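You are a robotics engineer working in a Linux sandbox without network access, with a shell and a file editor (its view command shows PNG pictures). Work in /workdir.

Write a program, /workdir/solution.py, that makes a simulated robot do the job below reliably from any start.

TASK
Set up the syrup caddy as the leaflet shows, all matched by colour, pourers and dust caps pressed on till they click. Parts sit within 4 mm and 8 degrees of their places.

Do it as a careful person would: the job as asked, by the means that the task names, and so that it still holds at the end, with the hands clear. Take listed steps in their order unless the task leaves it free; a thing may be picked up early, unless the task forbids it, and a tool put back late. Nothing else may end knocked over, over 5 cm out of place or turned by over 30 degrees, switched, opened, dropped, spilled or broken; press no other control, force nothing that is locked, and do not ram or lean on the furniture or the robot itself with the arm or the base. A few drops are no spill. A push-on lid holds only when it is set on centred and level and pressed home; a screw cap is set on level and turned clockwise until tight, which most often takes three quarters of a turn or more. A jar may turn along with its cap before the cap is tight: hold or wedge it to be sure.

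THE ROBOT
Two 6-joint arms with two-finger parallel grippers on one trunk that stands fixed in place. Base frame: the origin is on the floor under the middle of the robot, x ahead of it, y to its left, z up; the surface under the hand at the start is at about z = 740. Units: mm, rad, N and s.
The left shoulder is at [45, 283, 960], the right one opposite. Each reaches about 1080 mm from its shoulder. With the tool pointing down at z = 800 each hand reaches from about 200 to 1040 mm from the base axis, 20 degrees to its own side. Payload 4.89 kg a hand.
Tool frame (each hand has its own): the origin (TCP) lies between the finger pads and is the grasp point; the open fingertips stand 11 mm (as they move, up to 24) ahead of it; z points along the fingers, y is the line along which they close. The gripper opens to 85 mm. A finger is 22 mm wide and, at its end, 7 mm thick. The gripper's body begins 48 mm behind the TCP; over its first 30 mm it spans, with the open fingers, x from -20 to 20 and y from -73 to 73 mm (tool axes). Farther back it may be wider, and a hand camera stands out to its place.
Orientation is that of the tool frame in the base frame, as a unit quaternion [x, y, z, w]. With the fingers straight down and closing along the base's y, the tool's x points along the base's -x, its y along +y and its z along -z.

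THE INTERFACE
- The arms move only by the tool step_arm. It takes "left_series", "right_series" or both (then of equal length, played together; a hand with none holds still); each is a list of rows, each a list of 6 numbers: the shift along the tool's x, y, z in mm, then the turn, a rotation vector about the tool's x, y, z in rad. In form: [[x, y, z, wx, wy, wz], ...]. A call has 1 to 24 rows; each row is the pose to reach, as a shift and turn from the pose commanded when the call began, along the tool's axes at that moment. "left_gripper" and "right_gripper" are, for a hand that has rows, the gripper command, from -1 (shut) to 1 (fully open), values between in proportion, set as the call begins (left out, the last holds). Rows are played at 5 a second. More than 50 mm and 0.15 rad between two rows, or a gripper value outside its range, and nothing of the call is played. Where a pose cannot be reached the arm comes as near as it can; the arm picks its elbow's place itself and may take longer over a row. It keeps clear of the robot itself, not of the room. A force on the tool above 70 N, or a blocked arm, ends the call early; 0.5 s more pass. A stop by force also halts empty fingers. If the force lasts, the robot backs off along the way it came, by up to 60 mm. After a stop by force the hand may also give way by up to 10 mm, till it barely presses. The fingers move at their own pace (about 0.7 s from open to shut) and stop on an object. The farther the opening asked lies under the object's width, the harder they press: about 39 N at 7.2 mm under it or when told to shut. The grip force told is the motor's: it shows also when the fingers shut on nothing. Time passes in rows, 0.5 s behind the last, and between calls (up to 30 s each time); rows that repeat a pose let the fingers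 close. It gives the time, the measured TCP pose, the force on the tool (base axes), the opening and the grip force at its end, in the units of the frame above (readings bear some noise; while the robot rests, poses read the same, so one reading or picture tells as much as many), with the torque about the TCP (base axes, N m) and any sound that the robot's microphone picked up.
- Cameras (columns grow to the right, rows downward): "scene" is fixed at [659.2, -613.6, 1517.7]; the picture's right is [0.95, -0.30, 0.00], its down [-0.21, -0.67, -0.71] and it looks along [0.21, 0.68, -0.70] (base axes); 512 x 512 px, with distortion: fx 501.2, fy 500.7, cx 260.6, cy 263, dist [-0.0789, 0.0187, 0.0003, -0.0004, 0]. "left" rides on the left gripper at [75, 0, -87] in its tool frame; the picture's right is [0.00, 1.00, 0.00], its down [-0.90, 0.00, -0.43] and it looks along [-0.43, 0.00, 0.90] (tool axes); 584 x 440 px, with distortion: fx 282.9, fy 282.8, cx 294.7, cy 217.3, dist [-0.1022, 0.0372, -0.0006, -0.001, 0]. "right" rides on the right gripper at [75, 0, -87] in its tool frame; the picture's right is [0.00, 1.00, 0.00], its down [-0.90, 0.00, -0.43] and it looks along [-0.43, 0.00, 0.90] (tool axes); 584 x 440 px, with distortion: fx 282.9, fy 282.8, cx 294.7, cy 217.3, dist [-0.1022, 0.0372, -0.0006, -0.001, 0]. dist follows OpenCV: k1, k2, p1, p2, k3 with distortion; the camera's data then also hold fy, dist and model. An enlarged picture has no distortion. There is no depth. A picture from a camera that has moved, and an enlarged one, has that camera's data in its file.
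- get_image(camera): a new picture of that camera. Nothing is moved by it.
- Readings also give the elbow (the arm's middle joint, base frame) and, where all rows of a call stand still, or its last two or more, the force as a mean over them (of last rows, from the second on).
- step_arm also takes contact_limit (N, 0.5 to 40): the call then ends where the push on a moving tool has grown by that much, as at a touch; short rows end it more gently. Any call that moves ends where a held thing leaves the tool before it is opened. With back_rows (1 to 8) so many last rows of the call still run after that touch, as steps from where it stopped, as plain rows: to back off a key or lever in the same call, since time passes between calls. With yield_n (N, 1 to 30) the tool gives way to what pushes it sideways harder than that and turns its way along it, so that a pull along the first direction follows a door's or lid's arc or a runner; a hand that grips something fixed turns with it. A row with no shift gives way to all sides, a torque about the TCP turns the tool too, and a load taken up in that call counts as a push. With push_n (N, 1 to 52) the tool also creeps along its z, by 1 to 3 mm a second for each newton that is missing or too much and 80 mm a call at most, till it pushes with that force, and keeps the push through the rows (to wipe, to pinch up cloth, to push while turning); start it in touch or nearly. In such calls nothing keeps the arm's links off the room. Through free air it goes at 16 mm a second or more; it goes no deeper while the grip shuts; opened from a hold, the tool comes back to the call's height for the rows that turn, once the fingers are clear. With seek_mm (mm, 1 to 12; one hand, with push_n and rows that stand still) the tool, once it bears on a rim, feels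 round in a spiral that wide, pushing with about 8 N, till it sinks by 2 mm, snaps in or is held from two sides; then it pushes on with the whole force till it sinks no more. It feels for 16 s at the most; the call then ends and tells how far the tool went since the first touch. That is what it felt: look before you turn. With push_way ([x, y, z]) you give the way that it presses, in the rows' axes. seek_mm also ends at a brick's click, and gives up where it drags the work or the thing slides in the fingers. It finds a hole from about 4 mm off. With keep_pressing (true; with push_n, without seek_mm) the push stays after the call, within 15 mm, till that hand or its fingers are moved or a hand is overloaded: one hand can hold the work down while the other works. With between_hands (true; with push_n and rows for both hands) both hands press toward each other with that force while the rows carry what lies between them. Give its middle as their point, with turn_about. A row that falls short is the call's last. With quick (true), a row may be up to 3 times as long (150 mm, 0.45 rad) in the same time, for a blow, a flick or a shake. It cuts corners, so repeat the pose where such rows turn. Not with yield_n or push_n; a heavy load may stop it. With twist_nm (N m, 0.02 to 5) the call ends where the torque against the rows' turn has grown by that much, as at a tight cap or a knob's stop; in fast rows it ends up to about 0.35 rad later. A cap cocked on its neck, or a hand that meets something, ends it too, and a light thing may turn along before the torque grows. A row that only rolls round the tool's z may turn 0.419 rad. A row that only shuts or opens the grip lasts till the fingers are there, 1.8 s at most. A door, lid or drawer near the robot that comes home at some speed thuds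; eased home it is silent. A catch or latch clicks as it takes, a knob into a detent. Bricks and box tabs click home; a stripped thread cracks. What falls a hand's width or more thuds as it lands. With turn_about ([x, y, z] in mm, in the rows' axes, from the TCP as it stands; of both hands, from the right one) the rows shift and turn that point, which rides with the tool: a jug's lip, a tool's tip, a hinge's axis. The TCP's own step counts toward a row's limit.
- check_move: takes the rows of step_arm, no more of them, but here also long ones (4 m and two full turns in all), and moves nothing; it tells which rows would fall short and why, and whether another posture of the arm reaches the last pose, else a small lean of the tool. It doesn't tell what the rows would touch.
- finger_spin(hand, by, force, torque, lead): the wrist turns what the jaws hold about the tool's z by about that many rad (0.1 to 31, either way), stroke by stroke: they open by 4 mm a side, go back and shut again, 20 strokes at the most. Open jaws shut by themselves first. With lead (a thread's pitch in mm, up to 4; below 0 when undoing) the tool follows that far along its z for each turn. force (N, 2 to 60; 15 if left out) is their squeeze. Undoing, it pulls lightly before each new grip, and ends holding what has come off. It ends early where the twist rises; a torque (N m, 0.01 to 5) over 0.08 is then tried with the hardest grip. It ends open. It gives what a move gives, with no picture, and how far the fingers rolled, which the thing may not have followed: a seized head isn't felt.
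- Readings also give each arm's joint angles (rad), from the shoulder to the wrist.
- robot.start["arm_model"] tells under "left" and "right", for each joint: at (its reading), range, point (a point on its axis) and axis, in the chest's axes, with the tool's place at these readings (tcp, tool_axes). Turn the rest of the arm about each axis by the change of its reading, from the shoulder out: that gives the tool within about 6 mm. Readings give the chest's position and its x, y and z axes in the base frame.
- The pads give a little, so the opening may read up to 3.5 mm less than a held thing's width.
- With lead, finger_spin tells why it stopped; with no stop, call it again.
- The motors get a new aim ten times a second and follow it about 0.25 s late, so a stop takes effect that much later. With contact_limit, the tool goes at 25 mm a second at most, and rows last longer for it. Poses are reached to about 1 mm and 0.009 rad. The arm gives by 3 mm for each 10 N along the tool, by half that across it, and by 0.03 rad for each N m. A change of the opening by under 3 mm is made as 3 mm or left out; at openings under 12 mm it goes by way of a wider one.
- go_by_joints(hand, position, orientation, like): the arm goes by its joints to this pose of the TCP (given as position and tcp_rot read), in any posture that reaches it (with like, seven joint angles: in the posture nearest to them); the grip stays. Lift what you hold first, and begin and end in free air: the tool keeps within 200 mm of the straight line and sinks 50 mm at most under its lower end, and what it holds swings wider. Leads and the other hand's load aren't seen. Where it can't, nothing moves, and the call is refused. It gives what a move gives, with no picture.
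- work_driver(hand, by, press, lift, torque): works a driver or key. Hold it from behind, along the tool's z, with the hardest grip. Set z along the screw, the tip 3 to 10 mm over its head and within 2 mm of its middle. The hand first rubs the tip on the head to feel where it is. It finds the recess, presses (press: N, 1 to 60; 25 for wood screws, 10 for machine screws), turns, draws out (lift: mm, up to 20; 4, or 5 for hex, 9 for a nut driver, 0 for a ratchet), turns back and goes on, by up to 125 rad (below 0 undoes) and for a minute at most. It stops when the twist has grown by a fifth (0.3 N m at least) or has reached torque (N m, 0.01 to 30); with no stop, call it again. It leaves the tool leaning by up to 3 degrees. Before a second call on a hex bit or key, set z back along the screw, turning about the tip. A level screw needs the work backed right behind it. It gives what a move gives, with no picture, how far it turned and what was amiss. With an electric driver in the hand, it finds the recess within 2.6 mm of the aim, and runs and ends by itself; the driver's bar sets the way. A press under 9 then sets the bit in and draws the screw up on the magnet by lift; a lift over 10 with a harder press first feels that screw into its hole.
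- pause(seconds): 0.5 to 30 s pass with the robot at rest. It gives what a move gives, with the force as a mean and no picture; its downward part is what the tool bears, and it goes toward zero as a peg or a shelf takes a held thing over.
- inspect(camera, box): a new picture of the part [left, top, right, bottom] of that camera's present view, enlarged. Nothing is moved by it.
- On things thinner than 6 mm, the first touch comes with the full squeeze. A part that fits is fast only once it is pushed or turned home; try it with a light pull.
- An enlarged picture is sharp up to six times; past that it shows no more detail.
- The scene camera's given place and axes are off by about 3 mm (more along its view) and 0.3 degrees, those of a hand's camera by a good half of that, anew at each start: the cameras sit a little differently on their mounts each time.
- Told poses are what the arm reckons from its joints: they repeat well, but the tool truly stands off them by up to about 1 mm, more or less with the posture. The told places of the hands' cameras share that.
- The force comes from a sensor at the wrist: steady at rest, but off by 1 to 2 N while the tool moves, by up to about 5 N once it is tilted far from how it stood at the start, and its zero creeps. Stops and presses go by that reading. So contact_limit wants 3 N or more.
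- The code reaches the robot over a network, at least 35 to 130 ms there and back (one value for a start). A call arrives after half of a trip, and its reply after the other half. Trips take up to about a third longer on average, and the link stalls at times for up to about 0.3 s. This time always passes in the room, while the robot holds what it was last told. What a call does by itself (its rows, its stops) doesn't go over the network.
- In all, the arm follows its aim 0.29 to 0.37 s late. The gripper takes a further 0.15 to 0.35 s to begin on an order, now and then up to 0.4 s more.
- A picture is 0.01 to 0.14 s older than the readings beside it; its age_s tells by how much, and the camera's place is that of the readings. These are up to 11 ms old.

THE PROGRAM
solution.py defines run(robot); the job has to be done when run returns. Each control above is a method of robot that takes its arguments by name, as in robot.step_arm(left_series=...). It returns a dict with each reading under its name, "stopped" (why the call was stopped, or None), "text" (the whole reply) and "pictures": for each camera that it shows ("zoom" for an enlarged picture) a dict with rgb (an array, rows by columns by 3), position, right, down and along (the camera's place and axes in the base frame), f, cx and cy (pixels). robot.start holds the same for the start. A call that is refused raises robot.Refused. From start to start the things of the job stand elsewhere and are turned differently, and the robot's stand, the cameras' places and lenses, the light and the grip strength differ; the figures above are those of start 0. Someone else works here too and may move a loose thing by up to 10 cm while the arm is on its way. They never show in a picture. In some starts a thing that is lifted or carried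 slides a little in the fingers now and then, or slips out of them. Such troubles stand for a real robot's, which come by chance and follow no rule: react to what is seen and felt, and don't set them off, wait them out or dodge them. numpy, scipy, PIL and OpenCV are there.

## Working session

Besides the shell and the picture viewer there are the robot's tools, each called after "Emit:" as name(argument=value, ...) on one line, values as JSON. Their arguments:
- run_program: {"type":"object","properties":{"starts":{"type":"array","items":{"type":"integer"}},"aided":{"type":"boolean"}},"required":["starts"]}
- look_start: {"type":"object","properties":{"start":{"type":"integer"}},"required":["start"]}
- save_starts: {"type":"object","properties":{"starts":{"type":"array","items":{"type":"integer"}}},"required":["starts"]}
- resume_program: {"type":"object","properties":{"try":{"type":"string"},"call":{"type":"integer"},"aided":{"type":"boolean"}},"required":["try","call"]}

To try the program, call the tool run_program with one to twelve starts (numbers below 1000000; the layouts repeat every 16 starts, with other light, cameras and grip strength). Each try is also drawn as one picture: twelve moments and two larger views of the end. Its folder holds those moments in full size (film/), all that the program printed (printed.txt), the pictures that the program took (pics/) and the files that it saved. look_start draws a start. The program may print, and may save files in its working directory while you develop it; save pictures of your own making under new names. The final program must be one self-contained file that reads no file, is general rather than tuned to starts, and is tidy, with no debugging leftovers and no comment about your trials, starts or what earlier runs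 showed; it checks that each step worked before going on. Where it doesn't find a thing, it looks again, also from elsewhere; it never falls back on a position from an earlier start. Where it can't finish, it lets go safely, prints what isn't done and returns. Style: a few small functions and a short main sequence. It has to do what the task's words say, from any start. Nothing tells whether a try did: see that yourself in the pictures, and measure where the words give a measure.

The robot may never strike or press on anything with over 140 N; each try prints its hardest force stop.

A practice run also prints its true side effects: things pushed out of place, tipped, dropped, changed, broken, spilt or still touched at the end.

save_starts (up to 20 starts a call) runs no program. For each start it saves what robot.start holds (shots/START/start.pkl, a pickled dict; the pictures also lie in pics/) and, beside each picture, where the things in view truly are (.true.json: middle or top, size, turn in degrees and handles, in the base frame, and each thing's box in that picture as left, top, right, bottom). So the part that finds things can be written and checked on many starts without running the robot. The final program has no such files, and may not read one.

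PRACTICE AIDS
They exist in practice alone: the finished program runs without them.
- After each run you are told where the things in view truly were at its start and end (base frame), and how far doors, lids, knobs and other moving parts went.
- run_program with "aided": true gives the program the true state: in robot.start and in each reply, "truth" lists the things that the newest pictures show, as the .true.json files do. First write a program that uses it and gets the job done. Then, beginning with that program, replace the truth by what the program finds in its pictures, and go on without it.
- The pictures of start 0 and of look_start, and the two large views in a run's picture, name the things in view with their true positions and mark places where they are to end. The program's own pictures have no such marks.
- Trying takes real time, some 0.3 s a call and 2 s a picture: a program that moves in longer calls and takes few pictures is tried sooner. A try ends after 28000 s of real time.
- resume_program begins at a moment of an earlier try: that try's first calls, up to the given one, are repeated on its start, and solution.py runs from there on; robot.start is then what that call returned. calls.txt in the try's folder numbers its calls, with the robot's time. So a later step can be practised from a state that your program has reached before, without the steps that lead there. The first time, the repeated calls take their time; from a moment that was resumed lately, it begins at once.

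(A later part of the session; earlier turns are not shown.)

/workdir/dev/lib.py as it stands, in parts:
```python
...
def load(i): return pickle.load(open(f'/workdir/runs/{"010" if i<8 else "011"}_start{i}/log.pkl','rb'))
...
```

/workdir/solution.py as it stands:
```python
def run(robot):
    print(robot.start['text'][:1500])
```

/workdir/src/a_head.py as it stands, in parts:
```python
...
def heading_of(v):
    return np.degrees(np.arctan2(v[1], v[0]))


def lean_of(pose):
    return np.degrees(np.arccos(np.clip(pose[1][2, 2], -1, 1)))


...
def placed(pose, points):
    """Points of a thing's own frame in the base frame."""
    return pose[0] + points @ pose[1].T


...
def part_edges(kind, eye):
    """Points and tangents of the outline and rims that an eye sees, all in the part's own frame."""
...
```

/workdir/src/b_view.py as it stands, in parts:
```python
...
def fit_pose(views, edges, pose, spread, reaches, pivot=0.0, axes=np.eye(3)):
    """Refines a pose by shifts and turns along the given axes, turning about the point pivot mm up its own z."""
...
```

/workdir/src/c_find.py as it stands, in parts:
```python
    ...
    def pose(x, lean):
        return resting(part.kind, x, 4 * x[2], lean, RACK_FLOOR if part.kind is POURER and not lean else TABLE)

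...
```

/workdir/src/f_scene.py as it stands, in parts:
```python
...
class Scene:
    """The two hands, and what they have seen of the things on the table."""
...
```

```bash
cd /workdir; cat src/g_job.py; cat dev/lib.py; cat dev/base.py
```

```text
# ---------------------------------------------------------------- handling the parts

ATTEMPTS = 12
LABEL_TOLERANCE = 3.0
PRESS_FORCES = (24, 34, 44, 52)
HAND_OVER_SPOT = np.array([790.0, -30.0])


def pick_up(scene, part, move):
    """Goes over the part, measures it closely, comes down and grips it."""
    hand, kind, heading, tilt = scene.use(move.hand), part.kind, *move.pick[3:]
    _, width, _ = grip_on(kind, part.pose, heading, tilt)
    upright = lean_of(part.pose) < 20
    hover = kind.height - kind.grip + 18 if upright else 60
    hand.travel(raised(move.pick, hover), width + FINGER_ROOM)
    spread = (8, 8, 3 if kind is POURER else 0.3, 0, 0, 0) if upright else (8, 8, 0.3, 1, 1, 10)
    pose, share = fit_part([scene.zoom_on(hand, part, part.pose)], kind, part.pose, spread, (7, 3, 1, 0.5))
    if share < 0.45:
        part.pose = None
        raise Setback("it isn't where it was seen")
    heading += heading_of((pose[1] @ part.pose[1].T)[:, 0])
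    part.pose = pose
    posture, width, _ = grip_on(kind, pose, heading, tilt)
    hand.follow([raised(posture, hover - 8)])
    if hand.lower(posture) > 4:
        part.pose = None
        raise Setback("the fingers met something on their way down")
    hand.set_fingers(0)
    p, R = hand.pose
    hand.held_width, part.pose = hand.width, None
    if abs(hand.width + 1 - width) > 4:
        hand.let_go()
        raise Setback("the fingers didn't close on it")
    hand.part, hand.held = part, ((pose[0] - p) @ R, R.T @ pose[1])


def straighten(hand):
    """Measures how the held part sits in the fingers; gives the tilt at which it stands upright."""
    kind, (p, R) = hand.part.kind, hand.load_pose
    view = hand.zoom(placed((p, R), kind.rings))
    axes = turned(hand.posture[3] * UP)
    fits = []
    for slide, swing in product((0, 5, 10), (0, -5, 5, -12, 12)):
        leaning = turned(swing * axes[:, 1]) @ R
        guess = p + (kind.grip + 10) * (R - leaning)[:, 2] - slide * R[:, 2], leaning
        fits.append(fit_part([view], kind, guess, (5, 3, 4, 0.3, 3, 0), (5, 2, 1, 0.5, 0.3), axes))
        if fits[-1][1] > 0.7:
            break
    (p, R), share = max(fits, key=lambda fit: fit[1])
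    if share > 0.45:
        hand.held = (p - hand.pose[0]) @ hand.pose[1], hand.pose[1].T @ R
    forward, _, up = hand.load_pose[1][:, 2] @ axes
    return hand.posture[4] + np.clip(np.degrees(np.arctan2(forward, up)), -15, 15)


def set_down(scene, hand, place):
    """Carries the held part to a free place on the table and leaves it there."""
    part = hand.part
    hand.follow(plan_route(hand, place, scene.obstacles(part)), CARRY_PACE + 1)
    if lean_of(hand.load_pose) < 20:
        spot = np.r_[placed(hand.load_pose, part.kind.waist * UP)[:2], TABLE]
        tilt = straighten(hand)
        place = posture_for(part.kind, hand.held, spot, place[3], tilt)
        hand.follow([raised(place, 8)], CARRY_PACE)
    hand.lower(raised(place, -2))
    hand.let_go()


def measure_seat(scene, hand):
    """Where the held part's foot belongs, as this hand's camera sees it now."""
    base = scene.base_of(hand.part)
    if base:
        pose, share = fit_part([scene.zoom_on(hand, base, base.pose)], base.kind, base.pose, (5, 5, 0, 0, 0, 0), (6, 2, 1, 0.5))
    else:
        views = [hand.look(), hand.zoom(scene.seat_of(hand.part) + box((-60, 60), (-60, 60), [WELL_DEPTH]))]
        views = [view.without(solids_of(BOTTLE, hand.load_pose)) for view in scene.without_others(views)]
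        pose, share = fit_pose(views, caddy_edges, scene.caddy, (5, 5, 0, 0, 0, 1), (6, 2, 1, 0.7))
    if share < 0.45:
        raise Setback("its seat isn't where it was seen")
    if base:
        base.pose = pose
    else:
        scene.caddy = pose
    return scene.seat_of(hand.part)


def insert(scene, hand, place):
    """Carries the held part to its seat and lowers it in, looking again each time that it meets the rim."""
    kind = hand.part.kind
    back = -85 * unit(level(place[3]) + scene.caddy[1][:, 0])
    look = raised(place, kind.entry + 14) + np.r_[back, 0, 0]
    hand.follow([*plan_route(hand, look, scene.obstacles(hand.part)), look], CARRY_PACE + 1)
    for attempt in range(3):
        tilt = straighten(hand)
        place = posture_for(kind, hand.held, measure_seat(scene, hand), place[3], tilt)
        hand.follow([raised(place, kind.entry + 14)], CARRY_PACE)
        hand.follow([raised(place, kind.entry + 8)])
        hand.follow([raised(place, kind.entry + 4)])
        if hand.lower(raised(place, -1.5)) > kind.entry / 2 and attempt:
            hand.press(9, seek_mm=4)
        if hand.posture[2] - place[2] < kind.entry / 2:
            return
        hand.follow([raised(place, kind.entry + 14)] * 2 + [look], CARRY_PACE)
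    raise Setback("it doesn't go into its seat")


def press_home(scene, hand):
    """Presses the held part down till it clicks, lets go and looks that it has stayed there."""
    part = hand.part
    for force in PRESS_FORCES:
        hand.press(force)
        if "snap" in hand.heard:
            break
    hand.play([(hand.pose[0] + 0.15 * force * UP, hand.pose[1])] * 2)
    hand.let_go()
    hand.follow([raised(hand.posture, part.kind.height + 5)], CARRY_PACE)
    seated = scene.seat_of(part), np.eye(3)
    pose, share = fit_part([scene.zoom_on(hand, part, seated)], part.kind, seated, (3, 3, 0, 0, 0, 0), (4, 2, 1, 0.5))
    if share < 0.45:
        raise Setback("it isn't on its seat")
    part.pose, part.done = pose, "snap" in hand.heard
    if not part.done:
        raise Setback("it didn't click")


def turn_in_well(hand, heading):
    foot, start = hand.load_pose[0], hand.posture
    hand.follow([posture_for(BOTTLE, hand.held, foot + 2 * UP, step, start[4]) for step in np.linspace(start[3], heading, 8)])
    hand.lower(raised(hand.posture, -3))


def make_room(scene, part):
    """Stands a fallen part up; where that can't be done at once, brings it to an open spot first."""
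    obstacles = scene.obstacles(part)
    spots = [obstacles.free_spot((700, np.clip(part.pose[0][1], -limit, limit))) for limit in (300, 50)]
    moves = []
    for stand, spot in product((True, False), spots):
        moves.append(plan_move(scene.hands, part, spot, obstacles, stand=stand))
        if moves[-1].ease > 0.15:
            break
    return max(moves, key=lambda move: move.ease)


def advance(scene, part):
    """Takes the next step that brings a part toward its place."""
    turn = scene.label_turn(part) if part.kind is BOTTLE and lean_of(part.pose) < 20 else None
    in_seat = scene.is_at_seat(part)
    if in_seat and turn is not None and abs(turn) < LABEL_TOLERANCE:
        part.done = True
        return
    to_seat = lean_of(part.pose) < 20
    if to_seat:
        obstacles = scene.obstacles(part, seating=True)
        move = plan_move(scene.hands, part, scene.seat_of(part), obstacles, turn)
        if move.ease < 0.3 and not in_seat and np.linalg.norm(part.pose[0][:2] - HAND_OVER_SPOT) > 100:
            spot = scene.obstacles(part).free_spot(HAND_OVER_SPOT)
            move, to_seat = plan_move(scene.hands, part, spot, obstacles), False
    else:
        move = make_room(scene, part)
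    if move.ease < 0:
        raise Setback("no hand can get at it")
    hand = move.hand
    pick_up(scene, part, move)
    hand.heard = ""
    if not to_seat:
        return set_down(scene, hand, move.place)
    if not in_seat:
        insert(scene, hand, move.place)
    if part.kind is not BOTTLE:
        return press_home(scene, hand)
    if in_seat:
        turn_in_well(hand, move.place[3])
    hand.let_go()
    part.pose = scene.seat_of(part), np.eye(3)
    part.done = abs(scene.label_turn(part)) < LABEL_TOLERANCE and scene.is_at_seat(part)


def free_hand(scene, hand):
    """Leaves the hand empty after a setback: what it holds goes down gently, on a free spot if it is still held well."""
    if hand.part and hand.width > hand.held_width - 5:
        obstacles = scene.obstacles(hand.part)
        spot, points = obstacles.free_spot(hand.pose[0][:2] - (60, 0)), hand_points(hand.width + FINGER_ROOM)
        places = [posture_for(hand.part.kind, hand.held, spot, heading, hand.posture[4]) for heading in hand.side * HEADINGS]
        with suppress(Setback):
            set_down(scene, hand, max(places, key=lambda place: obstacles.ease(hand.side, place, points)))
    if hand.part:
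        hand.part = None
        if hand.width > 3:
            hand.lower(raised(hand.posture, TABLE - hand.posture[2]))
            hand.let_go()


def put_in_place(scene, part):
    for _ in range(ATTEMPTS):
        try:
            scene.survey([part])
            if not part.pose:
                raise Setback("it can't be found")
            advance(scene, part)
        except (Setback, scene.hands[0].robot.Refused) as setback:
            print(f"{part}: {setback}")
            for hand in scene.hands:
                free_hand(scene, hand)
        if part.done:
            return


def get_ready(scene):
    for hand in scene.hands:
        if abs(hand.posture[1]) > PARKED[1]:
            hand.follow([np.r_[hand.posture[0], hand.side * 250, PARKED[2], hand.posture[3:]]])
    for lookout in LOOKOUTS[:1] + LOOKOUTS:
        try:
            scene.calibrate(lookout)
            return scene.survey(scene.parts.values())
        except Setback as setback:
            print(setback)
    raise Setback("the caddy wasn't found")


def run(robot):
    scene = Scene(robot)
    try:
        get_ready(scene)
        for kind in KINDS:
            parts = [part for part in scene.parts.values() if part.kind is kind]
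            for part in sorted(parts, key=lambda part: np.linalg.norm(part.pose[0] - scene.caddy[0]) if part.pose else np.inf):
                if kind is BOTTLE or scene.base_of(part).done:
                    put_in_place(scene, part)
        scene.use(None)
    except (Setback, robot.Refused) as setback:
        print(setback)
    left = [str(part) for part in scene.parts.values() if not part.done]
    print("Not done: " + ", ".join(left) if left else "The caddy is set up.")
import pickle,time,sys,glob
exec(''.join(open(f).read() for f in sorted(glob.glob('/workdir/src/*.py'))))
np.set_printoptions(precision=2,suppress=True,linewidth=220)
def _box(x,y0,y1,z0,z1): return np.array(list(product((-x,x),(y0,y1),(z0,z1))),float)
def _tip(w): return np.sqrt(57.5**2-(w/2-5.5)**2)-33
def cover(e):
    w=e['w']/2;tip=_tip(e['w'])
    B=[_box(12,s*(w+1),s*(w+14),-30,tip+1) for s in(-1,1)]+[_box(15,s*(w+1),s*(w+34),-50,tip-40) for s in(-1,1)]+[_box(21,-75,75,-78,-48)]
    return [e['p']+b@e['R'].T for b in B]
def tcaddy(e):
    t=e['T']['marble syrup caddy'];return np.array(t['centre'])+17*UP,turned((t['yaw']+90)*UP)
M=pickle.load(open('/workdir/dev/mounts.pkl','rb'))
KN={'bottle':(BOTTLE,'syrup bottle'),'pourer':(POURER,'pourer'),'cap':(CAP,'dust cap')}
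def true(e,kind,col):
    K,n=KN[kind];t=e['T'][col+' '+n];return np.array(t['centre'])-K.height/2*UP,t
def nominal(e,K): return e['p']+e['R']@[-11,0,_tip(K.width)]-K.grip*UP
def draw(view,edges,pose,col=(0,255,0),im=None):
    im=np.uint8(view.rgb[:,:,::-1]).copy() if im is None else im
    p,R=pose;rows=edges((view.p-p)@R);P=p+rows[:,:3]@R.T;P=P[view.sees(P)]
    for u,v in view.project(P): cv2.circle(im,(int(round(u*4)),int(round(v*4))),3,col,-1,cv2.LINE_AA,2)
    return im
def sheet(ims,cols,sc=.6,name='a'):
    ims=[cv2.resize(i,(int(584*sc),int(440*sc)),interpolation=cv2.INTER_AREA) for i in ims]
    while len(ims)%cols: ims.append(ims[0]*0)
    cv2.imwrite(f'/workdir/pics/{name}.png',np.vstack([np.hstack(ims[i:i+cols]) for i in range(0,len(ims),cols)]))
def load(i): return pickle.load(open(f'/workdir/runs/{"010" if i<8 else "011"}_start{i}/log.pkl','rb'))
def mk(e,i,key='pic'): return View(e[key],M.get((i,e['side']),np.zeros(6))).without(cover(e))
import numpy as np, cv2, pickle, time
from scipy.spatial.transform import Rotation as Rot
np.set_printoptions(precision=2,suppress=True,linewidth=200)
UP=np.array([0,0,1.])
def att(az,tilt):
    return Rot.from_euler('ZY',[az,-tilt],degrees=True).as_matrix()@np.diag([1.,-1,-1])
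def joints(side,p,R):
    s=1 if side=='left' else -1
    w=p-242*R[:,2]-np.array([60,420*s,960])
    b=np.arctan2(w[1],w[0])+s*np.arcsin(134/np.hypot(w[0],w[1]))
    n=np.array([-np.sin(b),np.cos(b),0])
    a=np.cross(R[:,2],n); a/=np.linalg.norm(a)
    D=np.linalg.norm(w-100*a+s*134*n)
    roll=np.degrees(np.arctan2(-a@R[:,1]*-s*-1,a@R[:,0]))
    return np.degrees(b),D,roll
class Arm:
    def __init__(s,robot,side,r): s.robot=robot;s.side=side;s.note(r)
    def note(s,r):
        s.r=r
        s.p=np.array(r[s.side+'_position']);s.R=Rot.from_quat(r[s.side+'_tcp_rot']).as_matrix()
        s.f=np.array(r[s.side+'_ft_force']);s.w=r[s.side+'_grip_width']
        return r
    def play(s,poses,width=None,**kw):
        rows=[[float(v) for v in np.r_[s.R.T@(p-s.p),Rot.from_matrix(s.R.T@R).as_rotvec()]] for p,R in poses]
        kw[s.side+'_series']=rows
        if width is not None: kw[s.side+'_gripper']=float(width/42.5-1)
        return s.note(s.robot.step_arm(**kw))
    def go(s,p,R=None,step=40,width=None,**kw):
        p=np.array(p,float); R=s.R if R is None else R
        while True:
            rv=Rot.from_matrix(s.R.T@R).as_rotvec()
            n=int(max(np.linalg.norm(p-s.p)/step,np.linalg.norm(rv)/0.13))+1
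            poses=[(s.p+(p-s.p)*k/n,s.R@Rot.from_rotvec(rv*k/n).as_matrix()) for k in range(1,n+1)]
            r=s.play((poses+poses[-1:])[:24],width,**kw)
            if n<=24 or r['stopped']: return r
    def grip(s,w): return s.play([(s.p,s.R)]*2,w)
    def show(s,t=''):
        r=s.r
        print(t,s.side,'p',s.p,'f',s.f,'tq',r[s.side+'_ft_torque'],'w',s.w,r[s.side+'_finger_force'],'q',r[s.side+'_joint angles'],'stop',r['stopped'],{k:v for k,v in r.items() if not k.startswith(('left_','right_','chest','pictures','text','truth','stopped','arm_model'))})
def truth(r,T):
    for t in r.get('truth',{}).get('things',[]) if isinstance(r.get('truth'),dict) else r.get('truth',[]): T[t['name']]=t
    return T
```

```bash
cd /workdir; cat > dev/wrap.py <<'EOF'


# ================================================================ development wrapper
import time as _time, pickle as _pickle, traceback as _tb
np.set_printoptions(precision=1, suppress=True, linewidth=200)
_T, _LOG, _N = {}, [], [0, 0.0]
_NAMES = {"bottle": "syrup bottle", "pourer": "pourer", "dust cap": "dust cap"}
_out = open("dev.txt", "w")
def _say(*a):
    print(f"[{_N[0]} t={_N[1]:.0f}]", *a, file=_out, flush=True)
_print = print
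def print(*a, **k):
    _print(*a, **k)
    if not k: _say("PRINT", *a)
def _note(r):
    t = r.get("truth", [])
    for x in (t.get("things", []) if isinstance(t, dict) else t): _T[x["name"]] = x
    _N[1] = r.get("time", _N[1])
class _Robot:
    def __init__(s, robot): s._r = robot; s.start = robot.start; s.Refused = robot.Refused; _note(robot.start)
    def __getattr__(s, name):
        def call(**k):
            r = getattr(s._r, name)(**k); _N[0] += 1; _note(r)
            if r.get("stopped") or r.get("heard"): _say("   ", name, "stopped:", r.get("stopped"), "heard:", r.get("heard"))
            return r
        return call
def _err(part, pose):
    t = _T.get(part.colour + " " + _NAMES[part.kind.name])
    if pose is None: return "None"
    c = placed(pose, part.kind.height / 2 * UP)
    return f"{c} lean {lean_of(pose):.1f}" + (f" err {c - t['centre']} yaw {t.get('yaw')}" if t else "")
def _wrap(owner, name, after=None, before=None):
    f = owner[name] if isinstance(owner, dict) else getattr(owner, name)
    def g(*a, **k):
        if before: _say(name, before(*a, **k))
        t = _time.process_time(); r = f(*a, **k)
        if after: _say(name, after(r, *a, **k), f"({_time.process_time() - t:.1f}s)")
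        return r
    owner.__setitem__(name, g) if isinstance(owner, dict) else setattr(owner, name, g)
_G = globals()
_wrap(_G, "find_caddy", lambda r, *a: f"{r[0][0]} {heading_of(r[0][1][:, 0]):.2f} share {r[1]:.2f}")
_wrap(_G, "fit_mount", lambda r, *a: f"{np.round(r[0], 2).tolist()} {r[1][0]} {heading_of(r[1][1][:, 0]):.2f} share {r[2]:.2f} true {_T.get('marble syrup caddy', {}).get('centre')} {_T.get('marble syrup caddy', {}).get('yaw')}")
_wrap(_G, "read_tags", lambda r, *a: r)
_wrap(_G, "read_label", lambda r, *a: f"{r[0]:.1f} doubt {r[1]:.1f}")
_wrap(Scene, "find", lambda r, s, v, part: f"{part} {_err(part, r)}")
_wrap(Scene, "survey", lambda r, s, w: "")
_wrap(Scene, "label_turn", lambda r, s, b: f"{b} {r:.1f} {_err(b, b.pose)} caddy {_T.get('marble syrup caddy', {}).get('yaw')}")
_wrap(_G, "plan_move", lambda r, h, part, spot, *a, **k: f"{part} to {spot} ease {r.ease:.2f} {r.hand and r.hand.name} {r.pick} {r.place}")
_wrap(_G, "plan_route", lambda r, *a: f"{len(r)} rows, z {r[:, 2].min():.0f}..{r[:, 2].max():.0f}")
_wrap(_G, "pick_up", lambda r, s, part, m: f"{part} w {m.hand.width} {_err(part, m.hand.load_pose)}")
_wrap(_G, "straighten", lambda r, h: f"{r:.2f} from {h.posture[4]:.2f} {_err(h.part, h.load_pose)}")
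_wrap(_G, "measure_seat", lambda r, s, h: f"{r}")
_wrap(Hand, "lower", lambda r, h, q: f"left {r:.1f}")
_wrap(Hand, "press", lambda r, h, f, **k: f"{f} {k} z {h.pose[0]}")
_wrap(_G, "advance", lambda r, s, part: f"{part} done {part.done} {_err(part, part.pose)}", lambda s, part: f"---- {part}")
for _n in ("set_down", "insert", "press_home", "turn_in_well", "free_hand"): _wrap(_G, _n, before=lambda *a: "")
_fit_pose, _fit_stance, _quiet = fit_pose, fit_stance, [0]
def _small(v):
    return dict(p=v.p, R=v.R, lens=v.lens, dist=v.dist, jpg=cv2.imencode(".jpg", np.uint8(v.rgb), [1, 95])[1], free=cv2.imencode(".png", np.uint8(v.free))[1])
def fit_part(views, kind, pose, spread, reaches, axes=np.eye(3)):
    r = fit_pose(views, lambda eye: part_edges(kind, eye), pose, spread, reaches, kind.waist, axes)
    if not _quiet[0]:
        _say(f"   fit#{len(_LOG)} {kind.name} moved {r[0][0] - pose[0]} lean {lean_of(r[0]):.1f} share {r[1]:.2f}")
        _LOG.append(dict(tag="fit", call=_N[0], view=_small(views[0]), kind=kind.name, guess=pose, fit=r, T=dict(_T)))
    return r
def fit_stance(views, kind, guess):
    _quiet[0] = 1; r = _fit_stance(views, kind, guess); _quiet[0] = 0
    _say(f"   stance#{len(_LOG)} {kind.name} moved {r[0][0] - guess[0]} lean {lean_of(r[0]):.1f} share {r[1]:.2f}")
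    _LOG.append(dict(tag="stance", call=_N[0], view=_small(views[0]), kind=kind.name, guess=guess, fit=r, T=dict(_T)))
    return r
_map_table = Scene.map_table
def _map(s, views):
    _map_table(s, views)
    _LOG.append(dict(tag="map", call=_N[0], views=[_small(v) for v in views], caddy=s.caddy, leaflet=np.packbits(s.leaflet), rack=np.packbits(s.rack), T=dict(_T),
                     parts={(p.kind.name, p.colour): (p.pose, p.done) for p in s.parts.values()}, wells=s.well_colours))
Scene.map_table = _map
_run = run
def run(robot):
    try:
        _run(_Robot(robot))
    except Exception:
        _print(_tb.format_exc()); _say(_tb.format_exc())
    _say("end, cpu", _time.process_time())
    _pickle.dump(_LOG, open("log.pkl", "wb"))
EOF
cat > dev/build.sh <<'EOF'
#!/bin/bash
cd /workdir; cat src/*.py "$@" > solution.py; python3 -m py_compile solution.py && wc -l solution.py
EOF
chmod +x dev/build.sh; dev/build.sh dev/wrap.py; python3 - <<'EOF'
import pickle
s=pickle.load(open('/workdir/shots/0/start.pkl','rb'));print(list(s))
EOF
head -c 1500 runs/011_start8/calls.txt; ls runs/011_start8
```

```text
1254 solution.py
['stopped', 'text', 'time', 'left_position', 'left_tcp_rot', 'left_ft_force', 'left_ft_torque', 'left_grip_width', 'left_finger_force', 'left_joint angles', 'left_elbow', 'right_position', 'right_tcp_rot', 'right_ft_force', 'right_ft_torque', 'right_grip_width', 'right_finger_force', 'right_joint angles', 'right_elbow', 'chest position', 'chest axes', 'pictures', 'arm_model']
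1 5.0 s step_arm
2 10.0 s step_arm
3 11.5 s step_arm
4 13.2 s step_arm
5 15.5 s step_arm
6 15.6 s get_image
7 18.0 s step_arm
8 18.1 s get_image
9 18.2 s get_image
10 20.6 s step_arm
11 23.0 s step_arm
12 25.8 s step_arm
13 26.1 s get_image
14 28.4 s step_arm
15 28.5 s get_image
16 31.0 s step_arm
17 31.1 s get_image
18 34.5 s step_arm
19 38.5 s step_arm
20 38.6 s get_image
21 40.8 s step_arm
22 40.9 s get_image
23 44.7 s step_arm
24 47.0 s step_arm
25 47.1 s get_image
26 47.2 s inspect
27 49.2 s step_arm
28 49.3 s get_image
29 49.4 s inspect
30 51.3 s step_arm
31 51.5 s get_image
32 51.6 s inspect
33 54.0 s step_arm
34 54.1 s get_image
35 54.2 s inspect
36 57.5 s step_arm
37 58.7 s step_arm
38 58.8 s get_image
39 58.9 s inspect
40 60.3 s step_arm
41 62.5 s step_arm
42 64.2 s step_arm
43 66.2 s step_arm
44 68.2 s step_arm
45 72.0 s step_arm
46 73.2 s step_arm
47 73.4 s get_image
48 73.5 s inspect
49 73.6 s get_image
50 73.8 s inspect
51 75.2 s step_arm
52 76.8 s step_arm
53 76.9 s get_image
54 79.9 s step_arm
55 81.7 s step_arm
56 83.2 s step_arm
57 84.6 s step_arm
58 84.7 s get_image
59 87.2 s step_arm
60 88.3 s step_arm
61 88.4 s get_image
62 88.6 s inspect
63 89.8 s step_arm
64 92.0 s step_arm
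65 93.8 s step_arm
66 95.8 s step_arm
67 97.8 s step_arm
68 101.6 s step_arm
69 102.7 s step_arm
70 102.8 s get_image
71 102.9 s inspect
72 103.0 s get_image
73 103.2 s inspect
74 104.5 s step_arm
75 106.2 s step_arm
76 106.3 s get_image
77 109.5 s step_arm
78 111.5 s step_arm
79 113calls.txt
film
film.png
log.pkl
pics
printed.txt
solution.py
```

Emit:
run_program(starts=[1,2], aided=true)

```text
start 1: the program ran to its end; ended at 1367 s after 1054 calls; force stops 2, the hardest at 92 N; side effects: none; picture: runs/013_start1/film.png
truly, at the start (base frame, mm): marble syrup caddy middle [851.0, 116.0, 757.0], turned -67.0 degrees; purple syrup bottle middle [818.0, 346.0, 799.0], turned -67.0 degrees; red syrup bottle middle [958.0, 489.0, 799.0], turned -111.0 degrees; blue syrup bottle middle [1005.0, 332.0, 799.0], turned -92.0 degrees; yellow syrup bottle middle [821.0, 448.0, 799.0], turned -79.0 degrees; purple pourer middle [917.0, -220.0, 776.0], turned -87.0 degrees; purple dust cap middle [748.0, -143.0, 759.0], turned -85.0 degrees; red pourer middle [911.0, -104.0, 776.0], turned -87.0 degrees; red dust cap middle [789.0, -245.0, 759.0], turned -100.0 degrees; blue pourer middle [920.0, -278.0, 776.0], turned -87.0 degrees; blue dust cap middle [834.0, -97.0, 759.0], turned -103.0 degrees; yellow pourer middle [914.0, -162.0, 776.0], turned -87.0 degrees; yellow dust cap middle [850.0, -258.0, 759.0], turned -88.0 degrees; beech pourer rest middle [916.0, -191.0, 751.0], turned -87.0 degrees
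truly, at the end (base frame, mm): marble syrup caddy middle [851.0, 116.0, 757.0], turned -67.0 degrees; purple syrup bottle middle [808.0, 229.0, 809.0], turned -66.0 degrees; red syrup bottle middle [706.0, 106.0, 766.0], turned -67.0 degrees; blue syrup bottle middle [871.0, 82.0, 809.0], turned -67.0 degrees; yellow syrup bottle middle [904.0, 9.0, 809.0], turned -64.0 degrees; purple pourer middle [917.0, -220.0, 776.0], turned -87.0 degrees; purple dust cap middle [748.0, -143.0, 759.0], turned -85.0 degrees; red pourer middle [639.0, 77.0, 765.0], turned -67.0 degrees; red dust cap middle [789.0, -245.0, 759.0], turned -100.0 degrees; blue pourer middle [920.0, -278.0, 776.0], turned -87.0 degrees; blue dust cap middle [834.0, -97.0, 759.0], turned -103.0 degrees; yellow pourer middle [904.0, 9.0, 882.0], turned -51.0 degrees; yellow dust cap middle [850.0, -258.0, 759.0], turned -88.0 degrees
the right arm didn't get there
the purple bottle: the right arm didn't get there
the purple bottle: the right arm didn't get there
the purple bottle: the right arm didn't get there
the purple bottle: the right arm didn't get there
the purple bottle: the right arm didn't get there
the purple bottle: the right arm didn't get there
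the purple bottle: the right arm didn't get there
the purple bottle: the right arm didn't get there
the purple bottle: the right arm didn't get there
the purple bottle: the right arm didn't get there
the purple bottle: the right arm didn't get there
the purple bottle: the right arm didn't get there
the red pourer: the right arm didn't get there
the red pourer: the left arm didn't get there
the red pourer: it can't be found
the red pourer: it can't be found
the red pourer: it can't be found
the red pourer: it isn't where it was seen
the red pourer: it can't be found
the red pourer: it isn't where it was seen
the red pourer: it can't be found
the red pourer: it isn't where it was seen
the red pourer: it isn't where it was seen
the red pourer: it isn't where it was seen
the yellow pourer: the right arm didn't get there
the yellow pourer: it isn't where it was seen
the yellow pourer: it isn't where it was seen
the yellow pourer: it isn't where it was seen
the yellow pourer: it isn't where it was seen
the yellow pourer: it isn't where it was seen
the yellow pourer: it isn't where it was seen
the yellow pourer: it isn't where it was seen
the yellow pourer: it isn't where it was seen
the yellow pourer: it isn't where it was seen
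the yellow pourer: it isn't where it was seen
the yellow pourer: it isn't where it was seen
the blue pourer: no hand can get at it
the blue pourer: no hand can get at it
the blue pourer: no hand can get at it
the blue pourer: no hand can get at it
the blue pourer: no hand can get at it
the blue pourer: no hand can get at it
the blue pourer: no hand can get at it
the blue pourer: no hand can get at it
the blue pourer: no hand can get at it
the blue pourer: no hand can get at it
the blue pourer: no hand can get at it
the blue pourer: no hand can get at it
Not done: the purple bottle, the purple dust cap, the red dust cap, the blue dust cap, the yellow dust cap, the purple pourer, the red pourer, the blue pourer, the yellow pourer

start 2: the program ran to its end; ended at 92 s after 66 calls; force stops 0; side effects: none; picture: runs/013_start2/film.png
truly, at the start (base frame, mm): marble syrup caddy middle [893.0, 135.0, 757.0], turned -102.0 degrees; purple syrup bottle middle [858.0, 374.0, 799.0], turned -85.0 degrees; red syrup bottle middle [961.0, 436.0, 799.0], turned -112.0 degrees; blue syrup bottle middle [972.0, 358.0, 799.0], turned -90.0 degrees; yellow syrup bottle middle [757.0, 338.0, 799.0], turned -71.0 degrees; purple pourer middle [930.0, -211.0, 776.0], turned -87.0 degrees; purple dust cap middle [749.0, -94.0, 759.0], turned -64.0 degrees; red pourer middle [924.0, -95.0, 776.0], turned -87.0 degrees; red dust cap middle [796.0, -160.0, 759.0], turned -124.0 degrees; blue pourer middle [933.0, -269.0, 776.0], turned -87.0 degrees; blue dust cap middle [727.0, -16.0, 759.0], turned -75.0 degrees; yellow pourer middle [927.0, -153.0, 776.0], turned -87.0 degrees; yellow dust cap middle [858.0, -127.0, 759.0], turned -89.0 degrees;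 beech pourer rest middle [928.0, -182.0, 751.0], turned -87.0 degrees
truly, at the end (base frame, mm): marble syrup caddy middle [893.0, 135.0, 757.0], turned -102.0 degrees; purple syrup bottle middle [858.0, 374.0, 799.0], turned -85.0 degrees; red syrup bottle middle [961.0, 436.0, 799.0], turned -112.0 degrees; blue syrup bottle middle [972.0, 358.0, 799.0], turned -90.0 degrees; yellow syrup bottle middle [757.0, 338.0, 799.0], turned -71.0 degrees; purple pourer middle [930.0, -211.0, 776.0], turned -87.0 degrees; purple dust cap middle [749.0, -94.0, 759.0], turned -64.0 degrees; red pourer middle [924.0, -95.0, 776.0], turned -87.0 degrees; red dust cap middle [796.0, -160.0, 759.0], turned -124.0 degrees; blue pourer middle [933.0, -269.0, 776.0], turned -87.0 degrees; blue dust cap middle [727.0, -16.0, 759.0], turned -75.0 degrees; yellow pourer middle [927.0, -153.0, 776.0], turned -87.0 degrees; yellow dust cap middle [858.0, -127.0, 759.0], turned -89.0 degrees
the right arm didn't get there
the right arm didn't get there
the right arm didn't get there
the right arm didn't get there
the caddy wasn't found
Not done: the purple bottle, the red bottle, the blue bottle, the yellow bottle, the purple dust cap, the red dust cap, the blue dust cap, the yellow dust cap, the purple pourer, the red pourer, the blue pourer, the yellow pourer
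```

```bash
cd /workdir; cat runs/013_start2/dev.txt; head -230 runs/013_start1/dev.txt | cut -c1-220
```

```text
[6 t=15] find_caddy [891.8 135.4 774. ] -11.55 share 0.98 (1.1s)
[18 t=30] PRINT the right arm didn't get there
[22 t=36] find_caddy [891.6 135.2 774. ] -11.56 share 0.99 (1.0s)
[34 t=50] PRINT the right arm didn't get there
[38 t=56] find_caddy [890.5 135.2 774. ] -11.49 share 0.97 (1.0s)
[50 t=71] PRINT the right arm didn't get there
[54 t=77] find_caddy [891.8 135.2 774. ] -11.52 share 0.83 (1.0s)
[66 t=92] PRINT the right arm didn't get there
[66 t=92] PRINT the caddy wasn't found
[66 t=92] PRINT Not done: the purple bottle, the red bottle, the blue bottle, the yellow bottle, the purple dust cap, the red dust cap, the blue dust cap, the yellow dust cap, the purple pourer, the red pourer, the blue pourer, the yellow pourer
[66 t=92] end, cpu 5.006012651
[6 t=15] find_caddy [852.7 116.3 774. ] 23.60 share 0.96 (1.1s)
[18 t=30] PRINT the right arm didn't get there
[22 t=36] find_caddy [852.9 116.5 774. ] 23.62 share 0.91 (1.0s)
[36 t=53] fit_mount [-0.94, 2.1, -1.82, -0.17, 0.21, 0.15] [850.8 116.3 774. ] 23.50 share 0.98 true [851.0, 116.0, 757.0] -67.0 (0.3s)
[49 t=73] fit_mount [-0.63, -1.73, -0.18, -0.29, -0.02, -0.01] [851.2 116.2 774. ] 23.54 share 0.95 true [851.0, 116.0, 757.0] -67.0 (0.3s)
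[49 t=73] read_tags ('purple', 'red', 'blue', 'yellow') (0.2s)
[55 t=80]    stance#1 bottle moved [-1.4 -1.8 -0. ] lean 0.0 share 0.81
[55 t=80] find the purple bottle [817.8 345.6 799. ] lean 0.0 err [-0.2 -0.4 -0. ] yaw -67.0 (0.4s)
[56 t=80]    stance#2 bottle moved [-1.9 -1.5 -0.3] lean 0.0 share 0.72
[56 t=80] find the red bottle [956.7 489.  798.7] lean 0.0 err [-1.3  0.  -0.3] yaw -111.0 (0.4s)
[57 t=80]    stance#3 bottle moved [-0.6 -2.  -0.3] lean 0.0 share 0.69
[57 t=80] find the blue bottle [1004.   331.6  798.7] lean 0.0 err [-1.  -0.4 -0.3] yaw -92.0 (0.4s)
[58 t=80]    stance#4 bottle moved [-1.  -1.2 -0.3] lean 0.0 share 0.82
[58 t=80] find the yellow bottle [820.3 448.2 798.7] lean 0.0 err [-0.7  0.2 -0.3] yaw -79.0 (0.5s)
[59 t=80]    stance#5 dust cap moved [-1.4  0.2  0.1] lean 0.0 share 1.00
[59 t=80] find the purple dust cap [ 747.4 -143.2  759.1] lean 0.0 err [-0.6 -0.2  0.1] yaw -85.0 (0.3s)
[60 t=80]    stance#6 dust cap moved [-0.5 -0.7 -0.1] lean 0.0 share 0.99
[60 t=80] find the red dust cap [ 789.3 -246.3  758.9] lean 0.0 err [ 0.3 -1.3 -0.1] yaw -100.0 (0.3s)
[61 t=80]    stance#7 dust cap moved [-1.5  0.   0. ] lean 0.0 share 0.99
[61 t=80] find the blue dust cap [833.9 -97.4 759. ] lean 0.0 err [-0.1 -0.4  0. ] yaw -103.0 (0.3s)
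[62 t=80]    stance#8 dust cap moved [-1.2 -0.4 -0.1] lean 0.0 share 0.94
[62 t=80] find the yellow dust cap [ 849.6 -258.2  758.9] lean 0.0 err [-0.4 -0.2 -0.1] yaw -88.0 (0.4s)
[63 t=80]    stance#9 pourer moved [-48.5   9.   11.8] lean 111.0 share 0.50
[64 t=80]    stance#10 pourer moved [-47.4   9.7  10.8] lean 111.3 share 0.46
[65 t=80]    stance#11 pourer moved [-0.7  0.2 -2.8] lean 0.0 share 0.86
[65 t=80] find the purple pourer [ 919.1 -220.8  773.2] lean 0.0 err [ 2.1 -0.8 -2.8] yaw -87.0 (3.3s)
[66 t=80]    stance#12 pourer moved [-1.2 -0.1 -2.8] lean 0.0 share 0.87
[66 t=80] find the red pourer [ 912.6 -103.9  773.2] lean 0.0 err [ 1.6  0.1 -2.8] yaw -87.0 (0.3s)
[67 t=80]    stance#13 pourer moved [-46.2  15.1   9.2] lean 104.9 share 0.55
[67 t=80] find the blue pourer [ 932.7 -284.3  757.9] lean 104.9 err [ 12.7  -6.3 -18.1] yaw -87.0 (1.7s)
[68 t=80]    stance#14 pourer moved [-2.9  0.2 -0.7] lean 0.0 share 0.85
[68 t=80] find the yellow pourer [ 914.6 -162.3  775.3] lean 0.0 err [ 0.6 -0.3 -0.7] yaw -87.0 (0.3s)
[68 t=80] survey  (8.7s)
[70 t=80] survey  (0.7s)
[70 t=80] advance ---- the purple bottle
[74 t=97]    fit#16 bottle moved [1.2 1.3 0. ] lean 0.0 share 0.80
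[74 t=97] read_label -157.5 doubt 1.5 (0.0s)
[74 t=97] label_turn the purple bottle 1.0 [819.  346.9 799. ] lean 0.0 err [1.  0.9 0. ] yaw -67.0 caddy -67.0 (0.1s)
[74 t=97] plan_move the purple bottle to [808.5 228.8 750. ] ease 1.00 left [812.6 344.4 867.4  21.   40. ] [802.1 226.2 877.3  22.   40. ] (0.3s)
[78 t=104]    fit#17 bottle moved [ 0.1 -1.1  0.4] lean 0.0 share 0.98
[80 t=107] lower left 0.0 (0.0s)
[81 t=109] pick_up the purple bottle w 27.9 [819.2 345.8 799.4] lean 0.0 err [1.2 0.8 0.4] yaw -67.0 (0.1s)
[81 t=109] insert 
[81 t=109] plan_route 15 rows, z 882..912 (0.2s)
[83 t=114]    fit#18 bottle moved [-0.2 -0.  -0.2] lean 1.0 share 0.96
[83 t=114] straighten 40.27 from 39.56 [729.3 195.5 847.3] lean 1.0 err [ 1.3 -0.5  0.3] yaw -66.0 (0.1s)
[85 t=114] measure_seat [809.1 228.5 750. ] (0.1s)
[89 t=121] lower left 1.7 (0.0s)
[94 t=129]    fit#19 bottle moved [-0.5  1.6 -0.1] lean 0.0 share 0.70
[94 t=129] read_label -157.5 doubt 10.5 (0.0s)
[98 t=134]    fit#20 bottle moved [ 0.7 -0.2 -0.1] lean 0.0 share 0.66
[98 t=134] read_label -160.5 doubt 9.5 (0.0s)
[102 t=138]    fit#21 bottle moved [-0.1 -0.5 -0. ] lean 0.0 share 0.66
[102 t=138] read_label -160.5 doubt 9.5 (0.0s)
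[106 t=143]    fit#22 bottle moved [ 0.1 -0.  -0.1] lean 0.0 share 0.67
[106 t=143] read_label -163.5 doubt 7.5 (0.0s)
[109 t=151] PRINT the purple bottle: the right arm didn't get there
[109 t=151] free_hand 
[109 t=151] free_hand 
[113 t=156] survey  (0.7s)
[113 t=156] advance ---- the purple bottle
[117 t=164]    fit#24 bottle moved [-0.3  0.9 -0. ] lean 0.0 share 0.69
[117 t=164] read_label -158.0 doubt 11.0 (0.0s)
[121 t=169]    fit#25 bottle moved [ 0.4 -0.  -0. ] lean 0.0 share 0.66
[121 t=169] read_label -159.0 doubt 11.0 (0.0s)
[125 t=173]    fit#26 bottle moved [-0.1 -0.6  0. ] lean 0.0 share 0.65
[125 t=173] read_label -159.0 doubt 11.0 (0.0s)
[129 t=178]    fit#27 bottle moved [ 0.  -0.5  0.1] lean 0.0 share 0.69
[129 t=178] read_label -163.5 doubt 7.5 (0.0s)
[132 t=186] PRINT the purple bottle: the right arm didn't get there
[132 t=186] free_hand 
[132 t=186] free_hand 
[136 t=192] survey  (0.7s)
[136 t=192] advance ---- the purple bottle
[140 t=200]    fit#29 bottle moved [-0.5  1.3  0. ] lean 0.0 share 0.69
[140 t=200] read_label -157.5 doubt 10.5 (0.0s)
[144 t=204]    fit#30 bottle moved [ 0.5 -0.2 -0.1] lean 0.0 share 0.68
[144 t=204] read_label -159.0 doubt 10.0 (0.0s)
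[148 t=209]    fit#31 bottle moved [ 0.2 -0.6 -0.1] lean 0.0 share 0.65
[148 t=209] read_label -160.0 doubt 10.0 (0.0s)
[152 t=213]    fit#32 bottle moved [-0.2 -0.3  0. ] lean 0.0 share 0.68
[152 t=213] read_label -163.0 doubt 7.0 (0.0s)
[155 t=221] PRINT the purple bottle: the right arm didn't get there
[155 t=221] free_hand 
[155 t=221] free_hand 
[159 t=227] survey  (0.7s)
[159 t=227] advance ---- the purple bottle
[163 t=235]    fit#34 bottle moved [-0.4  1.   0. ] lean 0.0 share 0.68
[163 t=235] read_label -157.5 doubt 10.5 (0.0s)
[167 t=239]    fit#35 bottle moved [ 0.3  0.2 -0. ] lean 0.0 share 0.66
[167 t=239] read_label -159.0 doubt 10.0 (0.0s)
[171 t=244]    fit#36 bottle moved [ 0.3 -1.1  0. ] lean 0.0 share 0.66
[171 t=244] read_label -160.0 doubt 10.0 (0.0s)
[175 t=249]    fit#37 bottle moved [-0.2 -0.3 -0. ] lean 0.0 share 0.67
[175 t=249] read_label -163.0 doubt 7.0 (0.0s)
[178 t=256] PRINT the purple bottle: the right arm didn't get there
[178 t=256] free_hand 
[178 t=256] free_hand 
[182 t=262] survey  (0.7s)
[182 t=262] advance ---- the purple bottle
[186 t=270]    fit#39 bottle moved [-0.3  1.2 -0.1] lean 0.0 share 0.69
[186 t=270] read_label -158.0 doubt 9.0 (0.0s)
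[190 t=275]    fit#40 bottle moved [0.7 0.1 0.1] lean 0.0 share 0.65
[190 t=275] read_label -159.5 doubt 9.5 (0.0s)
[194 t=279]    fit#41 bottle moved [-0.3 -1.1 -0. ] lean 0.0 share 0.66
[194 t=279] read_label -160.5 doubt 9.5 (0.0s)
[198 t=284]    fit#42 bottle moved [-0.  -0.3  0.1] lean 0.0 share 0.67
[198 t=284] read_label -163.0 doubt 7.0 (0.0s)
[201 t=292] PRINT the purple bottle: the right arm didn't get there
[201 t=292] free_hand 
[201 t=292] free_hand 
[205 t=297] survey  (0.7s)
[205 t=297] advance ---- the purple bottle
[209 t=305]    fit#44 bottle moved [-0.3  1.6  0. ] lean 0.0 share 0.70
[209 t=305] read_label -158.5 doubt 10.5 (0.0s)
[213 t=310]    fit#45 bottle moved [ 0.2 -0.6  0. ] lean 0.0 share 0.68
[213 t=310] read_label -159.5 doubt 10.5 (0.0s)
[217 t=314]    fit#46 bottle moved [ 0.4 -0.2  0.1] lean 0.0 share 0.66
[217 t=314] read_label -160.5 doubt 10.5 (0.0s)
[221 t=319]    fit#47 bottle moved [-0.2 -0.8 -0.1] lean 0.0 share 0.68
[221 t=319] read_label -163.5 doubt 7.5 (0.0s)
[224 t=327] PRINT the purple bottle: the right arm didn't get there
[224 t=327] free_hand 
[224 t=327] free_hand 
[228 t=332] survey  (0.7s)
[228 t=332] advance ---- the purple bottle
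[232 t=340]    fit#49 bottle moved [-0.4  1.4 -0.2] lean 0.0 share 0.70
[232 t=340] read_label -157.5 doubt 10.5 (0.0s)
[236 t=345]    fit#50 bottle moved [ 0.2 -0.2 -0.1] lean 0.0 share 0.66
[236 t=345] read_label -158.5 doubt 10.5 (0.0s)
[240 t=350]    fit#51 bottle moved [ 0.  -0.8  0.1] lean 0.0 share 0.66
[240 t=350] read_label -159.0 doubt 11.0 (0.0s)
[244 t=354]    fit#52 bottle moved [ 0.2 -0.4  0. ] lean 0.0 share 0.67
[244 t=354] read_label -163.5 doubt 7.5 (0.0s)
[247 t=362] PRINT the purple bottle: the right arm didn't get there
[247 t=362] free_hand 
[247 t=362] free_hand 
[251 t=368] survey  (0.7s)
[251 t=368] advance ---- the purple bottle
[255 t=375]    fit#54 bottle moved [-0.5  1.3  0. ] lean 0.0 share 0.69
[255 t=375] read_label -158.5 doubt 10.5 (0.0s)
[259 t=380]    fit#55 bottle moved [ 0.2 -0.3 -0.1] lean 0.0 share 0.69
[259 t=380] read_label -159.0 doubt 10.0 (0.0s)
[263 t=384]    fit#56 bottle moved [ 0.1 -0.5 -0. ] lean 0.0 share 0.65
[263 t=384] read_label -159.5 doubt 10.5 (0.0s)
[267 t=389]    fit#57 bottle moved [ 0.2 -0.5  0. ] lean 0.0 share 0.66
[267 t=389] read_label -163.5 doubt 7.5 (0.0s)
[270 t=397] PRINT the purple bottle: the right arm didn't get there
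[270 t=397] free_hand 
[270 t=397] free_hand 
[274 t=402] survey  (0.6s)
[274 t=402] advance ---- the purple bottle
[278 t=410]    fit#59 bottle moved [-0.6  1.3 -0. ] lean 0.0 share 0.70
[278 t=410] read_label -157.5 doubt 10.5 (0.0s)
[282 t=415]    fit#60 bottle moved [ 0.4 -0.1 -0. ] lean 0.0 share 0.68
[282 t=415] read_label -159.5 doubt 10.5 (0.0s)
[286 t=419]    fit#61 bottle moved [ 0.1 -0.7 -0. ] lean 0.0 share 0.66
[286 t=419] read_label -160.0 doubt 11.0 (0.0s)
[290 t=424]    fit#62 bottle moved [ 0.  -0.5  0.1] lean 0.0 share 0.68
[290 t=424] read_label -164.0 doubt 7.0 (0.0s)
[293 t=432] PRINT the purple bottle: the right arm didn't get there
[293 t=432] free_hand 
[293 t=432] free_hand 
[297 t=437] survey  (0.6s)
[297 t=437] advance ---- the purple bottle
[301 t=445]    fit#64 bottle moved [-0.4  1.5  0.1] lean 0.0 share 0.70
[301 t=445] read_label -158.0 doubt 10.0 (0.0s)
[305 t=450]    fit#65 bottle moved [ 0.3 -0.8 -0.2] lean 0.0 share 0.67
[305 t=450] read_label -159.5 doubt 10.5 (0.0s)
[309 t=454]    fit#66 bottle moved [0.2 0.1 0.2] lean 0.0 share 0.66
[309 t=454] read_label -159.5 doubt 10.5 (0.0s)
[313 t=459]    fit#67 bottle moved [-0.  -0.7 -0. ] lean 0.0 share 0.66
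[313 t=459] read_label -163.5 doubt 7.5 (0.0s)
[316 t=467] PRINT the purple bottle: the right arm didn't get there
[316 t=467] free_hand 
[316 t=467] free_hand 
[320 t=472] survey  (0.6s)
[320 t=472] advance ---- the purple bottle
[324 t=480]    fit#69 bottle moved [-0.8  1.4  0. ] lean 0.0 share 0.70
[324 t=480] read_label -157.5 doubt 10.5 (0.0s)
[328 t=485]    fit#70 bottle moved [ 0.6 -0.7 -0.1] lean 0.0 share 0.69
[328 t=485] read_label -160.0 doubt 10.0 (0.0s)
[332 t=490]    fit#71 bottle moved [ 0.3 -0.2  0. ] lean 0.0 share 0.65
[332 t=490] read_label -160.5 doubt 10.5 (0.0s)
[336 t=494]    fit#72 bottle moved [ 0.  -0.5  0. ] lean 0.0 share 0.67
[336 t=494] read_label -164.5 doubt 7.5 (0.0s)
[339 t=502] PRINT the purple bottle: the right arm didn't get there
[339 t=502] free_hand 
[339 t=502] free_hand 
[343 t=508] survey  (0.6s)
[343 t=508] advance ---- the purple bottle
[347 t=515]    fit#74 bottle moved [-0.7  1.1  0.1] lean 0.0 share 0.68
[347 t=515] read_label -158.0 doubt 10.0 (0.0s)
[351 t=520]    fit#75 bottle moved [ 0.3 -0.1  0. ] lean 0.0 share 0.65
[351 t=520] read_label -158.5 doubt 10.5 (0.0s)
[355 t=525]    fit#76 bottle moved [ 0.1 -0.5  0.1] lean 0.0 share 0.67
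[355 t=525] read_label -159.5 doubt 10.5 (0.0s)
[359 t=529]    fit#77 bottle moved [-0.1 -0.5  0. ] lean 0.0 share 0.68
[359 t=529] read_label -163.0 doubt 7.0 (0.0s)
[362 t=537] PRINT the purple bottle: the right arm didn't get there
[362 t=537] free_hand 
[362 t=537] free_hand 
[366 t=542] survey  (0.6s)
[366 t=542] advance ---- the blue bottle
[370 t=550]    fit#79 bottle moved [1.9 1.1 0.2] lean 0.0 share 0.70
[370 t=550] read_label 178.5 doubt 1.5 (0.0s)
[370 t=550] label_turn the blue bottle 25.0 [1006.   332.7  799. ] lean 0.0 err [ 1.   0.7 -0. ] yaw -92.0 caddy -67.0 (0.1s)
[370 t=550] plan_move the blue bottle to [872.6  82.1 750. ] ease 1.00 left [999.4 330.6 867.3  18.   40. ] [867.5  77.4 877.3  43.   40. ] (0.3s)
[374 t=556]    fit#80 bottle moved [-0.2 -1.2  0.6] lean 0.0 share 0.94
[376 t=560] lower left -0.1 (0.0s)
[377 t=562] pick_up the blue bottle w 27.5 [1005.7  331.5  799.5] lean 0.0 err [0.7 0.5 0.5] yaw -92.0 (0.1s)
[377 t=562] insert 
[377 t=562] plan_route 26 rows, z 881..911 (0.3s)
[380 t=570]    fit#81 bottle moved [-0.4 -0.4 -0.2] lean 0.5 share 0.86
[380 t=570] straighten 40.28 from 40.15 [802.3  36.1 846.6] lean 0.5 err [1.3 0.1 0.6] yaw -67.0 (0.1s)
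[382 t=570] measure_seat [873.1  81.8 750. ] (0.1s)
[386 t=577] lower left 1.7 (0.0s)
[391 t=584]    fit#82 bottle moved [-1.   0.6  0.1] lean 0.0 share 0.67
[391 t=584] read_label -154.5 doubt 1.5 (0.0s)
[391 t=584] label_turn the blue bottle -1.9 [872.1  82.4 809.1] lean 0.0 err [1.1 0.4 0.1] yaw -67.0 caddy -67.0 (0.1s)
[391 t=584] advance the blue bottle done True [872.1  82.4 809.1] lean 0.0 err [1.1 0.4 0.1] yaw -67.0 (1.1s)
[396 t=591] survey  (0.6s)
[396 t=591] advance ---- the yellow bottle
[400 t=599]    fit#84 bottle moved [1.3 1.3 0.2] lean 0.0 share 0.88
[400 t=599] read_label -169.5 doubt 1.5 (0.0s)
[400 t=599] label_turn the yellow bottle 13.0 [821.7 449.5 798.9] lean 0.0 err [ 0.7  1.5 -0.1] yaw -79.0 caddy -67.0 (0.1s)
[400 t=599] plan_move the yellow bottle to [904.4   8.7 750. ] ease 0.88 left [813.4 444.7 866.4  30.   46. ] [897.4   2.2 876.5  43.   46. ] (0.3s)
[404 t=605]    fit#85 bottle moved [ 0.2 -1.   0. ] lean 0.0 share 0.89
[406 t=609] lower left 0.2 (0.0s)
[407 t=610] pick_up the yellow bottle w 27.5 [821.9 448.5 798.9] lean 0.0 err [ 0.9  0.5 -0.1] yaw -79.0 (0.1s)
```

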